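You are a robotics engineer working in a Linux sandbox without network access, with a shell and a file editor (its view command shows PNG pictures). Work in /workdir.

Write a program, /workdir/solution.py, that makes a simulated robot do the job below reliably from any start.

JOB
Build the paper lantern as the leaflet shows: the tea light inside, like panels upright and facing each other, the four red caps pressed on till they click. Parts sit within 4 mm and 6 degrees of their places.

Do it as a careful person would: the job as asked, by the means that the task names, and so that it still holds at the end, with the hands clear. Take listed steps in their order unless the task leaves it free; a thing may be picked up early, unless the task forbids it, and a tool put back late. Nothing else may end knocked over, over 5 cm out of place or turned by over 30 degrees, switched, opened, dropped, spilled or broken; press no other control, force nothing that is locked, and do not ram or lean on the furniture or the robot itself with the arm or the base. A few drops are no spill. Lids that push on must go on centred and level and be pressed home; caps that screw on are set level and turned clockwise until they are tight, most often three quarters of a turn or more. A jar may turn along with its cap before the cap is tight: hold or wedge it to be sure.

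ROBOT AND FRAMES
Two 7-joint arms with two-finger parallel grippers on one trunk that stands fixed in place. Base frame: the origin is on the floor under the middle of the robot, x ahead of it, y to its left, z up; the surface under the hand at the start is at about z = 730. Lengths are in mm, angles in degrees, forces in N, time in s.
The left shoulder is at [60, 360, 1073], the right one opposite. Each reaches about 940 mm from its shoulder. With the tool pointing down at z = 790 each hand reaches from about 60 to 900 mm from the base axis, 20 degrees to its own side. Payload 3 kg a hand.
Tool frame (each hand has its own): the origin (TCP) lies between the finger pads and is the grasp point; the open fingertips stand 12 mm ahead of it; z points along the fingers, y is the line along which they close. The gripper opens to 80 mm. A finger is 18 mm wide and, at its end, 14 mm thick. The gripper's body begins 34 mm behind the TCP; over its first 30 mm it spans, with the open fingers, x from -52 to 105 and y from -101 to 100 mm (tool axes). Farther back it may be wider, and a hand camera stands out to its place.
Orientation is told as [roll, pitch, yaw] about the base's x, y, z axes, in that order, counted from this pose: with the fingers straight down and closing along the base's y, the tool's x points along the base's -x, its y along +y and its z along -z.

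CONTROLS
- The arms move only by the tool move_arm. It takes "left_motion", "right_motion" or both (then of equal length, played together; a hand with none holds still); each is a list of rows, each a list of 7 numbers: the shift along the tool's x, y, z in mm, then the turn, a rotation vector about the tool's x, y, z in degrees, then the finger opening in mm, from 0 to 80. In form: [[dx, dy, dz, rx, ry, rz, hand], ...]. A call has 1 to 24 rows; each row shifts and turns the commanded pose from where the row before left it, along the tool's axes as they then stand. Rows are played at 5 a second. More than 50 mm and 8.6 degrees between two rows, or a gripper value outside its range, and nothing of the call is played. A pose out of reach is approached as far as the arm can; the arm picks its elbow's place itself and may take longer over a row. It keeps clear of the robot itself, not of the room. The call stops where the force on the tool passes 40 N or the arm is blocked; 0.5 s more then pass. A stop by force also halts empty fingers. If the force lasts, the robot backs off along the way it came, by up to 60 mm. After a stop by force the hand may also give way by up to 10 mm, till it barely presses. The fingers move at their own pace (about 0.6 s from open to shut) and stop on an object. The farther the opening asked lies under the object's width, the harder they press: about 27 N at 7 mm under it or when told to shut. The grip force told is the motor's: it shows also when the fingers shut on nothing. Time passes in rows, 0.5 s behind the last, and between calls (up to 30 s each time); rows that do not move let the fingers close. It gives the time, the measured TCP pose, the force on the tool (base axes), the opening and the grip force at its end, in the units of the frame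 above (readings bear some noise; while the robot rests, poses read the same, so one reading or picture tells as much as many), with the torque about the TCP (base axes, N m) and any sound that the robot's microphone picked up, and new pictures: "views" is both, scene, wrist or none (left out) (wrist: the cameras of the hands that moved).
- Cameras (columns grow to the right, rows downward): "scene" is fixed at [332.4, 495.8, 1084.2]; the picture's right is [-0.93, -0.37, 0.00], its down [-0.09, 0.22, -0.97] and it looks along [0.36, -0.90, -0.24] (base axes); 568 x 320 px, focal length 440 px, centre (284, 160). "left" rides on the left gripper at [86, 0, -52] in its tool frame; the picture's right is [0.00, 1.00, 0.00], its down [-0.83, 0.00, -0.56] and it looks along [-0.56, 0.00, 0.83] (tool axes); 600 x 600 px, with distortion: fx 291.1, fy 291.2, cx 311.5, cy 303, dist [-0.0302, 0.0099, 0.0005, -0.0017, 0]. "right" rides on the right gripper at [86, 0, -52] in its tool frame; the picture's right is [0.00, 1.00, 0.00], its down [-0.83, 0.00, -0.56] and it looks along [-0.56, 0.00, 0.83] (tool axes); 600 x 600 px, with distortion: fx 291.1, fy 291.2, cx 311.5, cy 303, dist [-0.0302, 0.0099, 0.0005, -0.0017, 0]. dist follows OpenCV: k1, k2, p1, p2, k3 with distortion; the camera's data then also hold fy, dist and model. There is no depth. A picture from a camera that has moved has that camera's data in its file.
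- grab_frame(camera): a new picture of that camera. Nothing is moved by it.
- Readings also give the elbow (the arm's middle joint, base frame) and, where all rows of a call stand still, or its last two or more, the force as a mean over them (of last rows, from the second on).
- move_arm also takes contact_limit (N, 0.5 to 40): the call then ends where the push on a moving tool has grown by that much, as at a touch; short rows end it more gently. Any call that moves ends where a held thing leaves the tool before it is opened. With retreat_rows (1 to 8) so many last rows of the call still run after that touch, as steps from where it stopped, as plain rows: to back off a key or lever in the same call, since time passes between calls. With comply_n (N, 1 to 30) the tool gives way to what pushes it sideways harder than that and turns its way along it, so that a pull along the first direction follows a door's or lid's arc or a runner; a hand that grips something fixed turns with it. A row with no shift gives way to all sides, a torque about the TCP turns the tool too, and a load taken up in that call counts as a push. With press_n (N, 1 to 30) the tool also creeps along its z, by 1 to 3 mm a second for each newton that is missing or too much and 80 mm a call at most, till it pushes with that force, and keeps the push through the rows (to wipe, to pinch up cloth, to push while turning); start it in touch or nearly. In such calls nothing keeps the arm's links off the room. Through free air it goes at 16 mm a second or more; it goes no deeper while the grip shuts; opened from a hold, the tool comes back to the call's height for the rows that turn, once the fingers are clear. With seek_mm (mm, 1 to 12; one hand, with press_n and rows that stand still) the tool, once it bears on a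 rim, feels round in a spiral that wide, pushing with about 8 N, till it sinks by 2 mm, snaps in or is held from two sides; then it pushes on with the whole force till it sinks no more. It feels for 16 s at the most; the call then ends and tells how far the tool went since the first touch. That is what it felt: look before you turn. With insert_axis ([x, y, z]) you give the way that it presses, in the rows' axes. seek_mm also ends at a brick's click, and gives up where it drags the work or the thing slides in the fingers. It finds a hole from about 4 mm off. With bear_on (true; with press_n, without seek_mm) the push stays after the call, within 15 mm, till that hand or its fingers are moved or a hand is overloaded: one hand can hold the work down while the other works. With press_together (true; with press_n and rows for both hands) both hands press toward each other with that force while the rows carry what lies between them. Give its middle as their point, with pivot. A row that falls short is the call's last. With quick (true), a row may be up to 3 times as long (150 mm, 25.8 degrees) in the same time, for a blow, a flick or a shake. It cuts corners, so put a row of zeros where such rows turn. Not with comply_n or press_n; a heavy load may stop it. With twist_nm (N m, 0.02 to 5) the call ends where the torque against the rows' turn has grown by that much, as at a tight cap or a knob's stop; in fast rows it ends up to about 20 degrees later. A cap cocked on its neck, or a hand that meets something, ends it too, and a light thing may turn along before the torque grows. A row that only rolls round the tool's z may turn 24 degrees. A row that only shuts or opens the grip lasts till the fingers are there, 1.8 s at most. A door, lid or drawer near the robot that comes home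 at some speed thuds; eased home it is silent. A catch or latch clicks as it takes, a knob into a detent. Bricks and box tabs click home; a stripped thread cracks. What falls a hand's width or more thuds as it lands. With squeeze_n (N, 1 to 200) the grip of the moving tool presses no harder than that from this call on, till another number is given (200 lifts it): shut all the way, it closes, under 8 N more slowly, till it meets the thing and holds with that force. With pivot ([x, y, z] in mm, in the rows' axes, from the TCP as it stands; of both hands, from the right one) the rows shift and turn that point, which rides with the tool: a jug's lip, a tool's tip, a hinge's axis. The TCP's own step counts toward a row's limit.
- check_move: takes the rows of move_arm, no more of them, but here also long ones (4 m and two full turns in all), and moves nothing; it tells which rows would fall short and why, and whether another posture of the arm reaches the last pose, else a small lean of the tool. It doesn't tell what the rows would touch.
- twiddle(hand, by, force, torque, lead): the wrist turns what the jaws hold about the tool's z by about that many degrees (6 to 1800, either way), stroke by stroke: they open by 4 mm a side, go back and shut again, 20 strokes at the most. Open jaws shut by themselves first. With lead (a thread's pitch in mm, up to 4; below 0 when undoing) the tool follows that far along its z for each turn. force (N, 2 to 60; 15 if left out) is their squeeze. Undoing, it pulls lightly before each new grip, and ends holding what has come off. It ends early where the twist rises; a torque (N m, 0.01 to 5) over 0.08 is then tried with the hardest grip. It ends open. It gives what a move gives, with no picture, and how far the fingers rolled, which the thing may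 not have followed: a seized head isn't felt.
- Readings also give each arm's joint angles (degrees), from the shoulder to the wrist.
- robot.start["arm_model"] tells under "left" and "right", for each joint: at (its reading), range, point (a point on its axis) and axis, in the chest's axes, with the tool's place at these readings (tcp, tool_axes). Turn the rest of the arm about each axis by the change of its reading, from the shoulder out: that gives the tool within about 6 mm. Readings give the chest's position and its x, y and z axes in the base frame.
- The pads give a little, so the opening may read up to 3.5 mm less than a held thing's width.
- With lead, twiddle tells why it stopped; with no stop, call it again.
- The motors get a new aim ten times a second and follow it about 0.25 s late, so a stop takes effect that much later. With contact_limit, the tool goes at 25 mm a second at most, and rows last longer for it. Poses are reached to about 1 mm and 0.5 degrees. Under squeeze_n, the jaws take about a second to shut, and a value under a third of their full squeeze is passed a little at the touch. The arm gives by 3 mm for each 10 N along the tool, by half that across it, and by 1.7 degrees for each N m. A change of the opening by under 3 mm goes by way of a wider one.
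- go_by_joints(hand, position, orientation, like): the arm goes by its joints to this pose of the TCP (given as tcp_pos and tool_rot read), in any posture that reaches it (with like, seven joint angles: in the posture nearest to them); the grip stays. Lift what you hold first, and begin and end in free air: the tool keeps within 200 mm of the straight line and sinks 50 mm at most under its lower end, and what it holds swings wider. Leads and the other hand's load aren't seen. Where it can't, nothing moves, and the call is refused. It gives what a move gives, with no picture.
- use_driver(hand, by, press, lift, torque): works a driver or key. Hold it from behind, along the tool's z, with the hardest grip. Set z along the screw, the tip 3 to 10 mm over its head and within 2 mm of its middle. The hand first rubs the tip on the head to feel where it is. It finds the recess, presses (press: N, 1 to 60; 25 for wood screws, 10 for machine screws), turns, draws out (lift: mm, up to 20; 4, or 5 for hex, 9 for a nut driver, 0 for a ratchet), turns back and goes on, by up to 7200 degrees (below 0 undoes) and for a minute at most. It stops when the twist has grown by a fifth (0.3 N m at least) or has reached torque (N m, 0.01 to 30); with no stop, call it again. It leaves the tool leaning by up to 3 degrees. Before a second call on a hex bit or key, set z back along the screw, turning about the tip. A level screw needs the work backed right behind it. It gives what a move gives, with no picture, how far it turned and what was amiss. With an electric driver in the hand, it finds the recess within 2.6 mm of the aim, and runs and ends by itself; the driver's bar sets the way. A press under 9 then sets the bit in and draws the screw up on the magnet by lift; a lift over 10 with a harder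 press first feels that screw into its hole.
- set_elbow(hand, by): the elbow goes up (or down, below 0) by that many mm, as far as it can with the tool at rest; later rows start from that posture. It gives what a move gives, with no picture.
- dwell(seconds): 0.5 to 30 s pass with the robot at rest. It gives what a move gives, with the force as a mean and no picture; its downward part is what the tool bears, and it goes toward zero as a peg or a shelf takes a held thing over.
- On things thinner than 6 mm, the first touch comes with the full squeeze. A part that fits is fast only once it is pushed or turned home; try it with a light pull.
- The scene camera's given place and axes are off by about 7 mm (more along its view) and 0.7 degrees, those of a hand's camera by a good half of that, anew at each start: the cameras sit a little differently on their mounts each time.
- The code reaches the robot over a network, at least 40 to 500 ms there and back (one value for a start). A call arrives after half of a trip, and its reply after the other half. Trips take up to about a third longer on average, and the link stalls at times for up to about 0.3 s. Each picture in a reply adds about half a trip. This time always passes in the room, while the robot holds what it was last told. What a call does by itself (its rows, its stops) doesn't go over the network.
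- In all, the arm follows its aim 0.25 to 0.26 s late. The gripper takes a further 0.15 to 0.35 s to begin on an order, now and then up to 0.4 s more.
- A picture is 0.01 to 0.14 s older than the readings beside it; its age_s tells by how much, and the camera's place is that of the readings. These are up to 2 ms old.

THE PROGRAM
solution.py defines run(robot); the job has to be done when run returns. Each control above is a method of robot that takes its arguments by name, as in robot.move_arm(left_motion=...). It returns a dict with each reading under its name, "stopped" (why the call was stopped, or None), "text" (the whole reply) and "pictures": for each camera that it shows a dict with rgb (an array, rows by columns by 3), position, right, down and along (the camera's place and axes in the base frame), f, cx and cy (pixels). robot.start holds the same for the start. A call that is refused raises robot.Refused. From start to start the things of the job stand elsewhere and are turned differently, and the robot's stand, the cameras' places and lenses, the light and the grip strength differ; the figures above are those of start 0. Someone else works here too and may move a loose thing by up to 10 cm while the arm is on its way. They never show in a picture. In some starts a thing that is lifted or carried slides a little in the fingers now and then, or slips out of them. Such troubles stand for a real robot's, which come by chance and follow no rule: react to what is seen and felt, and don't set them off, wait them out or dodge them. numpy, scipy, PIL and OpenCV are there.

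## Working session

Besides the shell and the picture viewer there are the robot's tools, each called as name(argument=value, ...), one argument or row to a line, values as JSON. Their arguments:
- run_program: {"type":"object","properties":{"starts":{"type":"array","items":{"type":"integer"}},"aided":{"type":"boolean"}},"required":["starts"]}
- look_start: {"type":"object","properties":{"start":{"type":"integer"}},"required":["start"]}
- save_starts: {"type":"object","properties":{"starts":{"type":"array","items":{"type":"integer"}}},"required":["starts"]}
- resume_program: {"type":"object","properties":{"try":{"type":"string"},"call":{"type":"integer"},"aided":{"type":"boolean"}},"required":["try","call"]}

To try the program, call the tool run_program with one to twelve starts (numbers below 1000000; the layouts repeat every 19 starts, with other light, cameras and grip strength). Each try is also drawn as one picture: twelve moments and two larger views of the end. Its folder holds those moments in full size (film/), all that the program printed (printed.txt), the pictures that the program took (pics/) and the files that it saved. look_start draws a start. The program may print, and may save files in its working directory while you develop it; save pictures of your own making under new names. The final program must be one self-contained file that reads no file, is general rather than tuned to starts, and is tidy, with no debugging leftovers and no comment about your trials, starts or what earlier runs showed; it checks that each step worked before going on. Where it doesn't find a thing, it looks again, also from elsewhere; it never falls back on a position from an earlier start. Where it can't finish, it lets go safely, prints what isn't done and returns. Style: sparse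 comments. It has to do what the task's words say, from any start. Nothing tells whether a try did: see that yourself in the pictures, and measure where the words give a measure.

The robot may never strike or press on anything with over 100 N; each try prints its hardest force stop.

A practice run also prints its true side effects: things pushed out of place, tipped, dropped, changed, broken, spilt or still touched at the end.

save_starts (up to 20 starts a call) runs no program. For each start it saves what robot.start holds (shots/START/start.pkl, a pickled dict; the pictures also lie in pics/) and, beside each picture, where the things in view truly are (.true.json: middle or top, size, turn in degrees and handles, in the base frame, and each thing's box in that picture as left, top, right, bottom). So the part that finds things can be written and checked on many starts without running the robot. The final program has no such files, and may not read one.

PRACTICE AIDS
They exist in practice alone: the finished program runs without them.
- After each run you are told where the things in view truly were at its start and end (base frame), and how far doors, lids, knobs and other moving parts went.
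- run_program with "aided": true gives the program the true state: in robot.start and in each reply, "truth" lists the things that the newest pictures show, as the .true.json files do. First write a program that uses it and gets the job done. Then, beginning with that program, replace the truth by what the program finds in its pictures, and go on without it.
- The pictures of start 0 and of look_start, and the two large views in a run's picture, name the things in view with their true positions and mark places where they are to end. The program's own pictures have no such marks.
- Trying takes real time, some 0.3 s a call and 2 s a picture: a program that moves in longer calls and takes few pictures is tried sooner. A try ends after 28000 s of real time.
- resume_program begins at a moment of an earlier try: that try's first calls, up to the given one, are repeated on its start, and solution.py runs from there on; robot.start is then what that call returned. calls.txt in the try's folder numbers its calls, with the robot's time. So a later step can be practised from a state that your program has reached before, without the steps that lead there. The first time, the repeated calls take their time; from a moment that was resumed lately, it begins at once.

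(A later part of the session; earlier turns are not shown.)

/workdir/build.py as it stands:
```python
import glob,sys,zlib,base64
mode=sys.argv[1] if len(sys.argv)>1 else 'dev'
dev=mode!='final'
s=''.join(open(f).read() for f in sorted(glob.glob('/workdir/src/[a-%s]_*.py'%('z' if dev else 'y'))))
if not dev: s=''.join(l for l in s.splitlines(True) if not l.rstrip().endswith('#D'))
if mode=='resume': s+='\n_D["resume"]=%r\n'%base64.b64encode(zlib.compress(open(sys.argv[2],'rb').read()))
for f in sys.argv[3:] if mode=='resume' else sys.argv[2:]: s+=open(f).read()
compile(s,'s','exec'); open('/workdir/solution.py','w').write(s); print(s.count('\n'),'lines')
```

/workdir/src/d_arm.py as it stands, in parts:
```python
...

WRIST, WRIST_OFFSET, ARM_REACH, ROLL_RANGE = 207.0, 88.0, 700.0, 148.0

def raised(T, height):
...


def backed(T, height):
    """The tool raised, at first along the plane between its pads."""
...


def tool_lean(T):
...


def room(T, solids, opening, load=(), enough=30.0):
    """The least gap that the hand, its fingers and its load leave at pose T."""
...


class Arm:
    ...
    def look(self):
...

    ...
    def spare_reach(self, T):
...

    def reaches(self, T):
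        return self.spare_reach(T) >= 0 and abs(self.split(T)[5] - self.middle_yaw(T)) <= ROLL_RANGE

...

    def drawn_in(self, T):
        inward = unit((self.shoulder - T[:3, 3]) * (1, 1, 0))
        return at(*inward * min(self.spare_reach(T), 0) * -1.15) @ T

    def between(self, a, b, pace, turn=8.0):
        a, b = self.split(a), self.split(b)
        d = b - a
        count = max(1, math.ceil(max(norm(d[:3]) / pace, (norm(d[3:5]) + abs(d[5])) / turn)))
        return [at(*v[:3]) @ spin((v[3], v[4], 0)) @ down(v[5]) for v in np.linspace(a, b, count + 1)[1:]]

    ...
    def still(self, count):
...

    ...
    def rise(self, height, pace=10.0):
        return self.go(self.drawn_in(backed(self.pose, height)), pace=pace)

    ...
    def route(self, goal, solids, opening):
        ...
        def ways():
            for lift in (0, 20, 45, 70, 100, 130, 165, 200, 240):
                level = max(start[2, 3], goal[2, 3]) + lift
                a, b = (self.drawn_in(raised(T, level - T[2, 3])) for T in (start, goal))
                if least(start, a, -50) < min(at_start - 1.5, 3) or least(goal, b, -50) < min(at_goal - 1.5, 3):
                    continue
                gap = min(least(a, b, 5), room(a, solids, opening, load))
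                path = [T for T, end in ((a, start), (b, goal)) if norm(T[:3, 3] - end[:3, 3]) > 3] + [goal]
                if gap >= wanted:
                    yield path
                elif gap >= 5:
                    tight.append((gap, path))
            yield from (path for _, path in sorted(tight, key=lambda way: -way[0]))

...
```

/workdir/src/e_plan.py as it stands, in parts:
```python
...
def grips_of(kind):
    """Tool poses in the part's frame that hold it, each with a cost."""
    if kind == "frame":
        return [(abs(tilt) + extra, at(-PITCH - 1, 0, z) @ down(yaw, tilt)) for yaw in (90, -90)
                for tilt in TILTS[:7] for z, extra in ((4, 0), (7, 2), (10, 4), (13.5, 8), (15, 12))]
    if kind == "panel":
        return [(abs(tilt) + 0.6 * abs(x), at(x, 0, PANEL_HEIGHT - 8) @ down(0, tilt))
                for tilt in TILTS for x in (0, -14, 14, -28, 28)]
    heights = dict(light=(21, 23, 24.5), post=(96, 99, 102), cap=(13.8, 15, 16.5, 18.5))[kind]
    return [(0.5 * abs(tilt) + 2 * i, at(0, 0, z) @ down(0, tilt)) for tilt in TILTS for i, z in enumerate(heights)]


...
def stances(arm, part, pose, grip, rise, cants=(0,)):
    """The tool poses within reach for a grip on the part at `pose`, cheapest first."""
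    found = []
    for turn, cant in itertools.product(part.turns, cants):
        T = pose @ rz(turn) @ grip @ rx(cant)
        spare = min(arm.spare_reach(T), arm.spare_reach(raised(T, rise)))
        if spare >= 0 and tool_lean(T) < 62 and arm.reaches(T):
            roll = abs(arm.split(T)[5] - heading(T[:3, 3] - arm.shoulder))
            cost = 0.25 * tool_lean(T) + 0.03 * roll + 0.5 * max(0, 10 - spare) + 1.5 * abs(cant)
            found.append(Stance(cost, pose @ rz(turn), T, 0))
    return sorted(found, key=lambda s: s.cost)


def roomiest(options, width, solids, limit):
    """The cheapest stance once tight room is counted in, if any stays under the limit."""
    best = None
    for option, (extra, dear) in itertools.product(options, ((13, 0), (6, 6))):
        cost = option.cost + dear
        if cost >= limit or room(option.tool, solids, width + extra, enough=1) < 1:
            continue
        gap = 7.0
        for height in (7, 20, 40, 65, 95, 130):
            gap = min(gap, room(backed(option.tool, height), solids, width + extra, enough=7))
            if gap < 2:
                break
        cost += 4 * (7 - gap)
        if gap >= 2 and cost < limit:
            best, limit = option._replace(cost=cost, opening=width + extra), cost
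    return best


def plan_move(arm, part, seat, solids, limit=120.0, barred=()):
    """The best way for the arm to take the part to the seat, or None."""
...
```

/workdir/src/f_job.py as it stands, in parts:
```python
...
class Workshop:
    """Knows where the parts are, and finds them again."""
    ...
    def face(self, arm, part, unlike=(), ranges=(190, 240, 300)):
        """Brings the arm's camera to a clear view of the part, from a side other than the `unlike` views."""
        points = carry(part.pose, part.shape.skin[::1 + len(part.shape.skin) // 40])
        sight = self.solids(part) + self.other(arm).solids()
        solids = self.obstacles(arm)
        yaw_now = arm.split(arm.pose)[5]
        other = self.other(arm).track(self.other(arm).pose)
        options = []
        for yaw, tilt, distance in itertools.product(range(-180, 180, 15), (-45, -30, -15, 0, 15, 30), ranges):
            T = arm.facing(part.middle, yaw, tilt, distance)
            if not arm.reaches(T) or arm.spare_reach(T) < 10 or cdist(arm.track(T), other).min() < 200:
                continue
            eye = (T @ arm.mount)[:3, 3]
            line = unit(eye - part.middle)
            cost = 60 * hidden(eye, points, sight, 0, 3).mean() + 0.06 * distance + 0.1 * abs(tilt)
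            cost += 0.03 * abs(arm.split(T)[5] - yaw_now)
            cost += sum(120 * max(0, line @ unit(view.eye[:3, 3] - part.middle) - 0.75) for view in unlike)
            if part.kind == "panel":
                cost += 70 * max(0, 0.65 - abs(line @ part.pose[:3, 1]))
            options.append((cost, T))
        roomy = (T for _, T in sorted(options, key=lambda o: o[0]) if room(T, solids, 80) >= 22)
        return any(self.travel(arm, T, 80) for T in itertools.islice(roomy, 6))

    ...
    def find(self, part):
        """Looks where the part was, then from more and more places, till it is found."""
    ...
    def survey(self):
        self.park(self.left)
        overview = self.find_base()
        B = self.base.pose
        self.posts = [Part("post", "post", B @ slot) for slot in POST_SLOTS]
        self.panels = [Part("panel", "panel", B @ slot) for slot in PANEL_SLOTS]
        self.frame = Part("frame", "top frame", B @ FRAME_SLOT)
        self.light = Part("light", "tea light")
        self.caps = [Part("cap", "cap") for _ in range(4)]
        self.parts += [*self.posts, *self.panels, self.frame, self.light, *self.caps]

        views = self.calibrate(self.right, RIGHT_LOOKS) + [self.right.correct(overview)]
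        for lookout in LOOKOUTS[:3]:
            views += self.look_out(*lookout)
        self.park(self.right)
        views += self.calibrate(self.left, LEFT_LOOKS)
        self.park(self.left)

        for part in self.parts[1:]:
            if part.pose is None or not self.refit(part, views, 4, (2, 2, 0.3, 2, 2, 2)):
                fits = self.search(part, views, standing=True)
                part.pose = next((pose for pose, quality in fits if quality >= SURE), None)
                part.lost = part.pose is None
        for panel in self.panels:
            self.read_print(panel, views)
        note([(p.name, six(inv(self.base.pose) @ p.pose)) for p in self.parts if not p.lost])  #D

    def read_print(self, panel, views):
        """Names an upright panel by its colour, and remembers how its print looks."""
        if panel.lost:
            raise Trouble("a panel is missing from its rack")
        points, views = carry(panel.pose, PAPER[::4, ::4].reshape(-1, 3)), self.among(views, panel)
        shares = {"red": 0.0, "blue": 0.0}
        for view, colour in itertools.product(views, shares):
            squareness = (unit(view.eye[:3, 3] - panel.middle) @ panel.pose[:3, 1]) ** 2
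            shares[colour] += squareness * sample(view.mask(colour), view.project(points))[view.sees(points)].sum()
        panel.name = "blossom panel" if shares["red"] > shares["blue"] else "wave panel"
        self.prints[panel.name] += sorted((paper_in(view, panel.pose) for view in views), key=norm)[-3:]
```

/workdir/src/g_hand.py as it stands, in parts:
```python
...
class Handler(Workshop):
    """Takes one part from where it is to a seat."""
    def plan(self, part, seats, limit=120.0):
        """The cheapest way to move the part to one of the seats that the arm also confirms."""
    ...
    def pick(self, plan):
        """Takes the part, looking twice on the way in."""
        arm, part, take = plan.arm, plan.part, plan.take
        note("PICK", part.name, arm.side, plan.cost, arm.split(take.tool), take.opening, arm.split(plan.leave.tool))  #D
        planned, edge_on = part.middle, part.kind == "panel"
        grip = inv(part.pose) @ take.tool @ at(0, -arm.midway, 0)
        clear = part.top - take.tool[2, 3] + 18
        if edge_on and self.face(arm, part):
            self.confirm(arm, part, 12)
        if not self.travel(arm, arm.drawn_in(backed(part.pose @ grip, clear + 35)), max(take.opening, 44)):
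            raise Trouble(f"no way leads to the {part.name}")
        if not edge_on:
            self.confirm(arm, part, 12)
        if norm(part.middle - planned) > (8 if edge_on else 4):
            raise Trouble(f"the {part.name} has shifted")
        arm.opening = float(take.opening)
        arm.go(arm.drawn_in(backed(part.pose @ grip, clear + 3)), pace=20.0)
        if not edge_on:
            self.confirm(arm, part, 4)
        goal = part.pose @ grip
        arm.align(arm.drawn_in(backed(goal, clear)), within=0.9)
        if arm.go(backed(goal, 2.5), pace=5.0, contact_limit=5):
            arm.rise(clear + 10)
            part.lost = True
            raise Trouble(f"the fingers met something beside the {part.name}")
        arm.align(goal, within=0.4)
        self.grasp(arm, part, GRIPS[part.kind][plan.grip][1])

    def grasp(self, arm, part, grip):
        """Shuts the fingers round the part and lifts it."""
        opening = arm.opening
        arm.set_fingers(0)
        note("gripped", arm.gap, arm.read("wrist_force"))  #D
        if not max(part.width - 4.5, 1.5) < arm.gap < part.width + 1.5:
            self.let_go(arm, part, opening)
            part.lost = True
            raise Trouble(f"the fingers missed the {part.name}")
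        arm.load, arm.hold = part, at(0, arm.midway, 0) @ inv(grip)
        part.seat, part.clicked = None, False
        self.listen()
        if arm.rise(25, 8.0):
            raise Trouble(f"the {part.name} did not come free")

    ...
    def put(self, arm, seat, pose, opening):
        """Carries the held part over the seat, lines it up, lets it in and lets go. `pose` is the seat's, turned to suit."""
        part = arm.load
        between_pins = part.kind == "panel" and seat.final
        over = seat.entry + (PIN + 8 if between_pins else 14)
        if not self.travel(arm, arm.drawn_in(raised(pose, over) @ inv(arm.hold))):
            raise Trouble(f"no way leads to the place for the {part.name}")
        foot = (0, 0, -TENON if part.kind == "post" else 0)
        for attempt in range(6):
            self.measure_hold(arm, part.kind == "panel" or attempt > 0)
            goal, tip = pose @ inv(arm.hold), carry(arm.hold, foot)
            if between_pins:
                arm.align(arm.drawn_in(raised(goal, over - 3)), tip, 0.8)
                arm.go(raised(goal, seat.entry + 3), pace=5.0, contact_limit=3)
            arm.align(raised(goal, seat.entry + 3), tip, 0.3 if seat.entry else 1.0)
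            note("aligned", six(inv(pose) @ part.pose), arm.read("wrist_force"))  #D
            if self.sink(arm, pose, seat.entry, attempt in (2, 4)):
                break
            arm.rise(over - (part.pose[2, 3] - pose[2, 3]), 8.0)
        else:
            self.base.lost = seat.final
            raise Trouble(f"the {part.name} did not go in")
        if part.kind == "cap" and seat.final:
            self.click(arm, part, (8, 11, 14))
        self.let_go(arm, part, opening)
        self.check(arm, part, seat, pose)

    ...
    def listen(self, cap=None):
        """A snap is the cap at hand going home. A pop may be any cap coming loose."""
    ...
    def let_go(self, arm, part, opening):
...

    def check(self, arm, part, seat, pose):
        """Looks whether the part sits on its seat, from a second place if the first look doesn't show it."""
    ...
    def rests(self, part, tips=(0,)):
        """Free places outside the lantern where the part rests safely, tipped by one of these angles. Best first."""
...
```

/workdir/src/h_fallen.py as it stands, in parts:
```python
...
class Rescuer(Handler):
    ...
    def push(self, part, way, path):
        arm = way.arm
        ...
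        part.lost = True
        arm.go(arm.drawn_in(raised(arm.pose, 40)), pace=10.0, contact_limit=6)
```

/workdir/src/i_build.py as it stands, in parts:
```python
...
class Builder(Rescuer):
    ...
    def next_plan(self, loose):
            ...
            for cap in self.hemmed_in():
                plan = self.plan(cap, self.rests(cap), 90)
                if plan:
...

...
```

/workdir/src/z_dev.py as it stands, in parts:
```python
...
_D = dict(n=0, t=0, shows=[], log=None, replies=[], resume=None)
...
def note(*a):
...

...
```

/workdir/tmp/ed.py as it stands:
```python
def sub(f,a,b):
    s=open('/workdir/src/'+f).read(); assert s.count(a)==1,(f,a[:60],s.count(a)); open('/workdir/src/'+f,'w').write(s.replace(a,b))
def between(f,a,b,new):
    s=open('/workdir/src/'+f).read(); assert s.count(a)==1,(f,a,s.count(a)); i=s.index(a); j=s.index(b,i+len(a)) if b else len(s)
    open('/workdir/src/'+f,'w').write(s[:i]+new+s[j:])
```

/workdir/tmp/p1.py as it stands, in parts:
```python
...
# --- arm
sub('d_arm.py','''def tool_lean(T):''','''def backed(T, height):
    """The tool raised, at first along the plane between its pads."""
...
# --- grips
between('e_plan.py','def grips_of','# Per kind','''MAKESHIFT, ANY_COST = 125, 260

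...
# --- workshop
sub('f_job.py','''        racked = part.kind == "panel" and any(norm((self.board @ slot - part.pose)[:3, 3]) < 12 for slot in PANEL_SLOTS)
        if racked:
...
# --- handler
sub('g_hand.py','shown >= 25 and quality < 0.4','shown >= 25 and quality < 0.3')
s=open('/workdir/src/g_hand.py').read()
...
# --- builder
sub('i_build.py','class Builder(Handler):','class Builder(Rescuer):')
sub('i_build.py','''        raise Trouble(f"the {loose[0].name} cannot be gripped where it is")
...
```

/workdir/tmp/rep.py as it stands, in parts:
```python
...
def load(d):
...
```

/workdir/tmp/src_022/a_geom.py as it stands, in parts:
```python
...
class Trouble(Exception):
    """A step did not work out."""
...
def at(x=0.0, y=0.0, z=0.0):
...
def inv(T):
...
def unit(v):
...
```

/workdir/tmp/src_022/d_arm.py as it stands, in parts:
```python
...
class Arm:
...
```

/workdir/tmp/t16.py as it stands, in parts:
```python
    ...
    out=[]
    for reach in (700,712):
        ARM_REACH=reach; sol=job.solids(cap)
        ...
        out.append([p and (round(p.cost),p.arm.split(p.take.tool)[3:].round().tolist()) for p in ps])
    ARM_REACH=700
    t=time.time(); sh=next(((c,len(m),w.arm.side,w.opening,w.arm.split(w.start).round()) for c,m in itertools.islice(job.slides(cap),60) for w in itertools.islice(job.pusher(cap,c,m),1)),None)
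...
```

```bash
cd /workdir; grep -n "drawn_in\|spare_reach\|ARM_REACH" src/*.py | cut -c1-150; python3 - <<'E'
import sys; sys.path.insert(0,'tmp')
from ed import *
sub('d_arm.py',"207.0, 88.0, 700.0, 148.0","207.0, 88.0, 712.0, 148.0\nEASY = 12.0  # reach kept in reserve where there is a choice")
between('d_arm.py',"    def drawn_in(self, T):","    def between(",'''    def over(self, T, height, lift=raised):
        """That far above T, and drawn in toward the shoulder if the arm would have to stretch for it."""
        high = lift(T, height)
        lacking = max(min(self.spare_reach(T), EASY) - self.spare_reach(high), 0)
        return at(*unit((self.shoulder - T[:3, 3]) * (1, 1, 0)) * 1.15 * lacking) @ high

''')
sub('d_arm.py',"self.drawn_in(backed(self.pose, height))","self.over(self.pose, height, backed)")
sub('d_arm.py',"self.drawn_in(raised(T, level - T[2, 3]))","self.over(T, level - T[2, 3])")
sub('d_arm.py',"    def reaches(self, T):\n        return self.spare_reach(T) >= 0 and","    def reaches(self, T, reserve=EASY):\n        return self.spare_reach(T) >= reserve and")
sub('e_plan.py',"if spare >= 0 and tool_lean(T) < 62 and arm.reaches(T):","if spare >= 0 and tool_lean(T) < 62 and arm.reaches(T, 0):")
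sub('e_plan.py',"            cost = 0.25 * tool_lean(T) + 0.03 * roll + 0.5 * max(0, 10 - spare) + 1.5 * abs(cant)\n","            stretch = 0.5 * max(0, EASY + 10 - spare) + 20 * (spare < EASY)\n            cost = 0.25 * tool_lean(T) + 0.03 * roll + stretch + 1.5 * abs(cant)\n")
sub('f_job.py',"if not arm.reaches(T) or arm.spare_reach(T) < 10 or cdist","if not arm.reaches(T, EASY + 10) or cdist")
sub('g_hand.py',"arm.drawn_in(backed(part.pose @ grip, clear + 35))","arm.over(part.pose @ grip, clear + 35, backed)")
sub('g_hand.py',"arm.drawn_in(backed(part.pose @ grip, clear + 3))","arm.over(part.pose @ grip, clear + 3, backed)")
sub('g_hand.py',"arm.drawn_in(backed(goal, clear))","arm.over(goal, clear, backed)")
sub('g_hand.py',"arm.drawn_in(raised(pose, over) @ inv(arm.hold))","arm.over(pose @ inv(arm.hold), over)")
sub('g_hand.py',"arm.drawn_in(raised(goal, over - 3))","arm.over(goal, over - 3)")
sub('h_fallen.py',"arm.drawn_in(raised(arm.pose, 40))","arm.over(arm.pose, 40)")
between('e_plan.py',"        cost = option.cost + dear\n","    return best\n\n\ndef plan_move",'''        gap = 7.0
        for height in (0, 7, 20, 40, 65, 95, 130):
            if option.cost + dear + crowding(gap) < limit:
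                slack = 6 if height == 0 else 0
                gap = min(gap, slack + room(backed(option.tool, height), solids, width + extra, enough=7 - slack))
        cost = option.cost + dear + crowding(gap)
        if cost < limit:
            best, limit = option._replace(cost=cost, opening=width + extra), cost
''') if 0 else None
sub('e_plan.py',"room(option.tool, solids, width + extra, enough=1) < 1:","room(option.tool, solids, width + extra, enough=1) < 0.8:")
sub('e_plan.py','''            if gap < 2:
                break
        cost += 4 * (7 - gap)
        if gap >= 2 and cost < limit:''','''            if gap < 0.5:
                break
        cost += 4 * (7 - gap) + 60 * (gap < 2)
        if gap >= 0.5 and cost < limit:''')
sub('e_plan.py',"cap=(13.8, 15, 16.5, 18.5)","cap=(15, 16.5, 18.5)")
sub('g_hand.py',"        self.let_go(arm, part, opening)\n        self.check(","        self.let_go(arm, part, opening)\n        self.listen(part if seat.final else None)\n        self.check(")
sub('f_job.py',"        for panel in self.panels:\n            self.read_print","        for panel in self.panels:\n            if panel.lost:\n                self.find(panel)\n                views.append(self.look(self.right))\n            self.read_print")
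sub('f_job.py','''        if panel.lost:
            raise Trouble("a panel is missing from its rack")
''','')
E
sed -i 's/for reach in (700,712)/for reach in (712,)/; s/^    ARM_REACH=700//' tmp/t16.py; python3 tmp/t16.py
```

```text
src/d_arm.py:5:WRIST, WRIST_OFFSET, ARM_REACH, ROLL_RANGE = 207.0, 88.0, 700.0, 148.0
src/d_arm.py:77:    def spare_reach(self, T):
src/d_arm.py:80:        return ARM_REACH - math.hypot(along, math.sqrt(max(d @ d - along ** 2, 0)) - WRIST_OFFSET)
src/d_arm.py:83:        return self.spare_reach(T) >= 0 and abs(self.split(T)[5] - self.middle_yaw(T)) <= ROLL_RANGE
src/d_arm.py:89:    def drawn_in(self, T):
src/d_arm.py:91:        return at(*inward * min(self.spare_reach(T), 0) * -1.15) @ T
src/d_arm.py:157:        return self.go(self.drawn_in(backed(self.pose, height)), pace=pace)
src/d_arm.py:209:                a, b = (self.drawn_in(raised(T, level - T[2, 3])) for T in (start, goal))
src/e_plan.py:95:        spare = min(arm.spare_reach(T), arm.spare_reach(raised(T, rise)))
src/f_job.py:82:            if not arm.reaches(T) or arm.spare_reach(T) < 10 or cdist(arm.track(T), other).min() < 200:
src/g_hand.py:51:        if not self.travel(arm, arm.drawn_in(backed(part.pose @ grip, clear + 35)), max(take.opening, 44)):
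src/g_hand.py:58:        arm.go(arm.drawn_in(backed(part.pose @ grip, clear + 3)), pace=20.0)
src/g_hand.py:62:        arm.align(arm.drawn_in(backed(goal, clear)), within=0.9)
src/g_hand.py:143:        if not self.travel(arm, arm.drawn_in(raised(pose, over) @ inv(arm.hold))):
src/g_hand.py:150:                arm.align(arm.drawn_in(raised(goal, over - 3)), tip, 0.8)
src/h_fallen.py:209:        arm.go(arm.drawn_in(raised(arm.pose, 40)), pace=10.0, contact_limit=6)
[ 753.95 -179.28  763.91] -0.06256697823938276 [array([-185.,  184.,  -18.]), array([ 73.,  99., -17.]), array([   6., -137.,  -17.]), array([ 102., -114.,  -17.])]
42 [] [[None, None]] None 7
103 ['t'] [[None, None]] None 8
131 ['p', 't'] [[(56, [3.0, -9.0, 106.0]), None]] None 9
159 ['p', 'p', 't'] [[(54, [-0.0, -10.0, 91.0]), None]] (119.93743302176061, 2, 'right', 0, array([ 841., -105.,  759.,    7.,  -13.,  210.])) 4
206 ['p', 'p', 'p', 'p', 't'] [[None, None]] None 8
531 ['p', 'p', 'p', 'p', 'b', 'w', 'b', 'w', 't', 't', 'c', 'c', 'c'] [[None, None]] None 7
```

```bash
cd /workdir; python3 - <<'E'
import sys; sys.path.insert(0,'tmp')
from ed import *
sub('e_plan.py',"20 * (spare < EASY)","42 * (spare < EASY)")
sub('i_build.py',"self.plan(cap, self.rests(cap), 90)","self.plan(cap, self.rests(cap), 100)")
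E
cat > exp/drops.py <<'E'

_put, _travel, _rows = Handler.put, Workshop.travel, Arm.rows
_D.update(drop=None, dropped=[], rng=None)
def put(self, arm, seat, pose, opening):
    part = arm.load
    if _D["rng"] is None:
        _D["rng"] = np.random.default_rng(int(abs(self.board[:3, 3]).sum() * 1000))
        kinds = dict(light=[self.light], post=self.posts, panel=self.panels, frame=[self.frame], cap=self.caps)
        chosen = _D["rng"].choice(list(kinds), 2, False, [0.14, 0.25, 0.3, 0.13, 0.18])
        _D["victims"] = [kinds[k][_D["rng"].integers(len(kinds[k]))] for k in chosen]
    if part in _D["victims"] and seat.final:
        _D["victims"].remove(part); _D["drop"] = _D["rng"].random()
    return _put(self, arm, seat, pose, opening)
_play = Arm.play
def play(self, rows, **options):
    if self.load and _D["drop"] is not None:
        k = max(1, int(_D["drop"] * len(rows))); _D["drop"] = None
        _play(self, rows[:k - 1]) if k > 1 else 0
        note("DROP", self.load.name, k, len(rows)); print("DROP", self.load.name, k, len(rows))
        wide = self.load.width + 8.0
        rows = [[0.0] * 6 + [wide]] * 2 + [r[:6] + [wide] for r in rows[k - 1:k + 1]] + rows[k + 1:] + self.still(4)
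        rows = rows[:4] + self.still(4) + rows[4:]
    return _play(self, rows, **options)
Handler.put, Arm.play = put, play
E
python3 build.py dev exp/drops.py
```

```text
2116 lines
```

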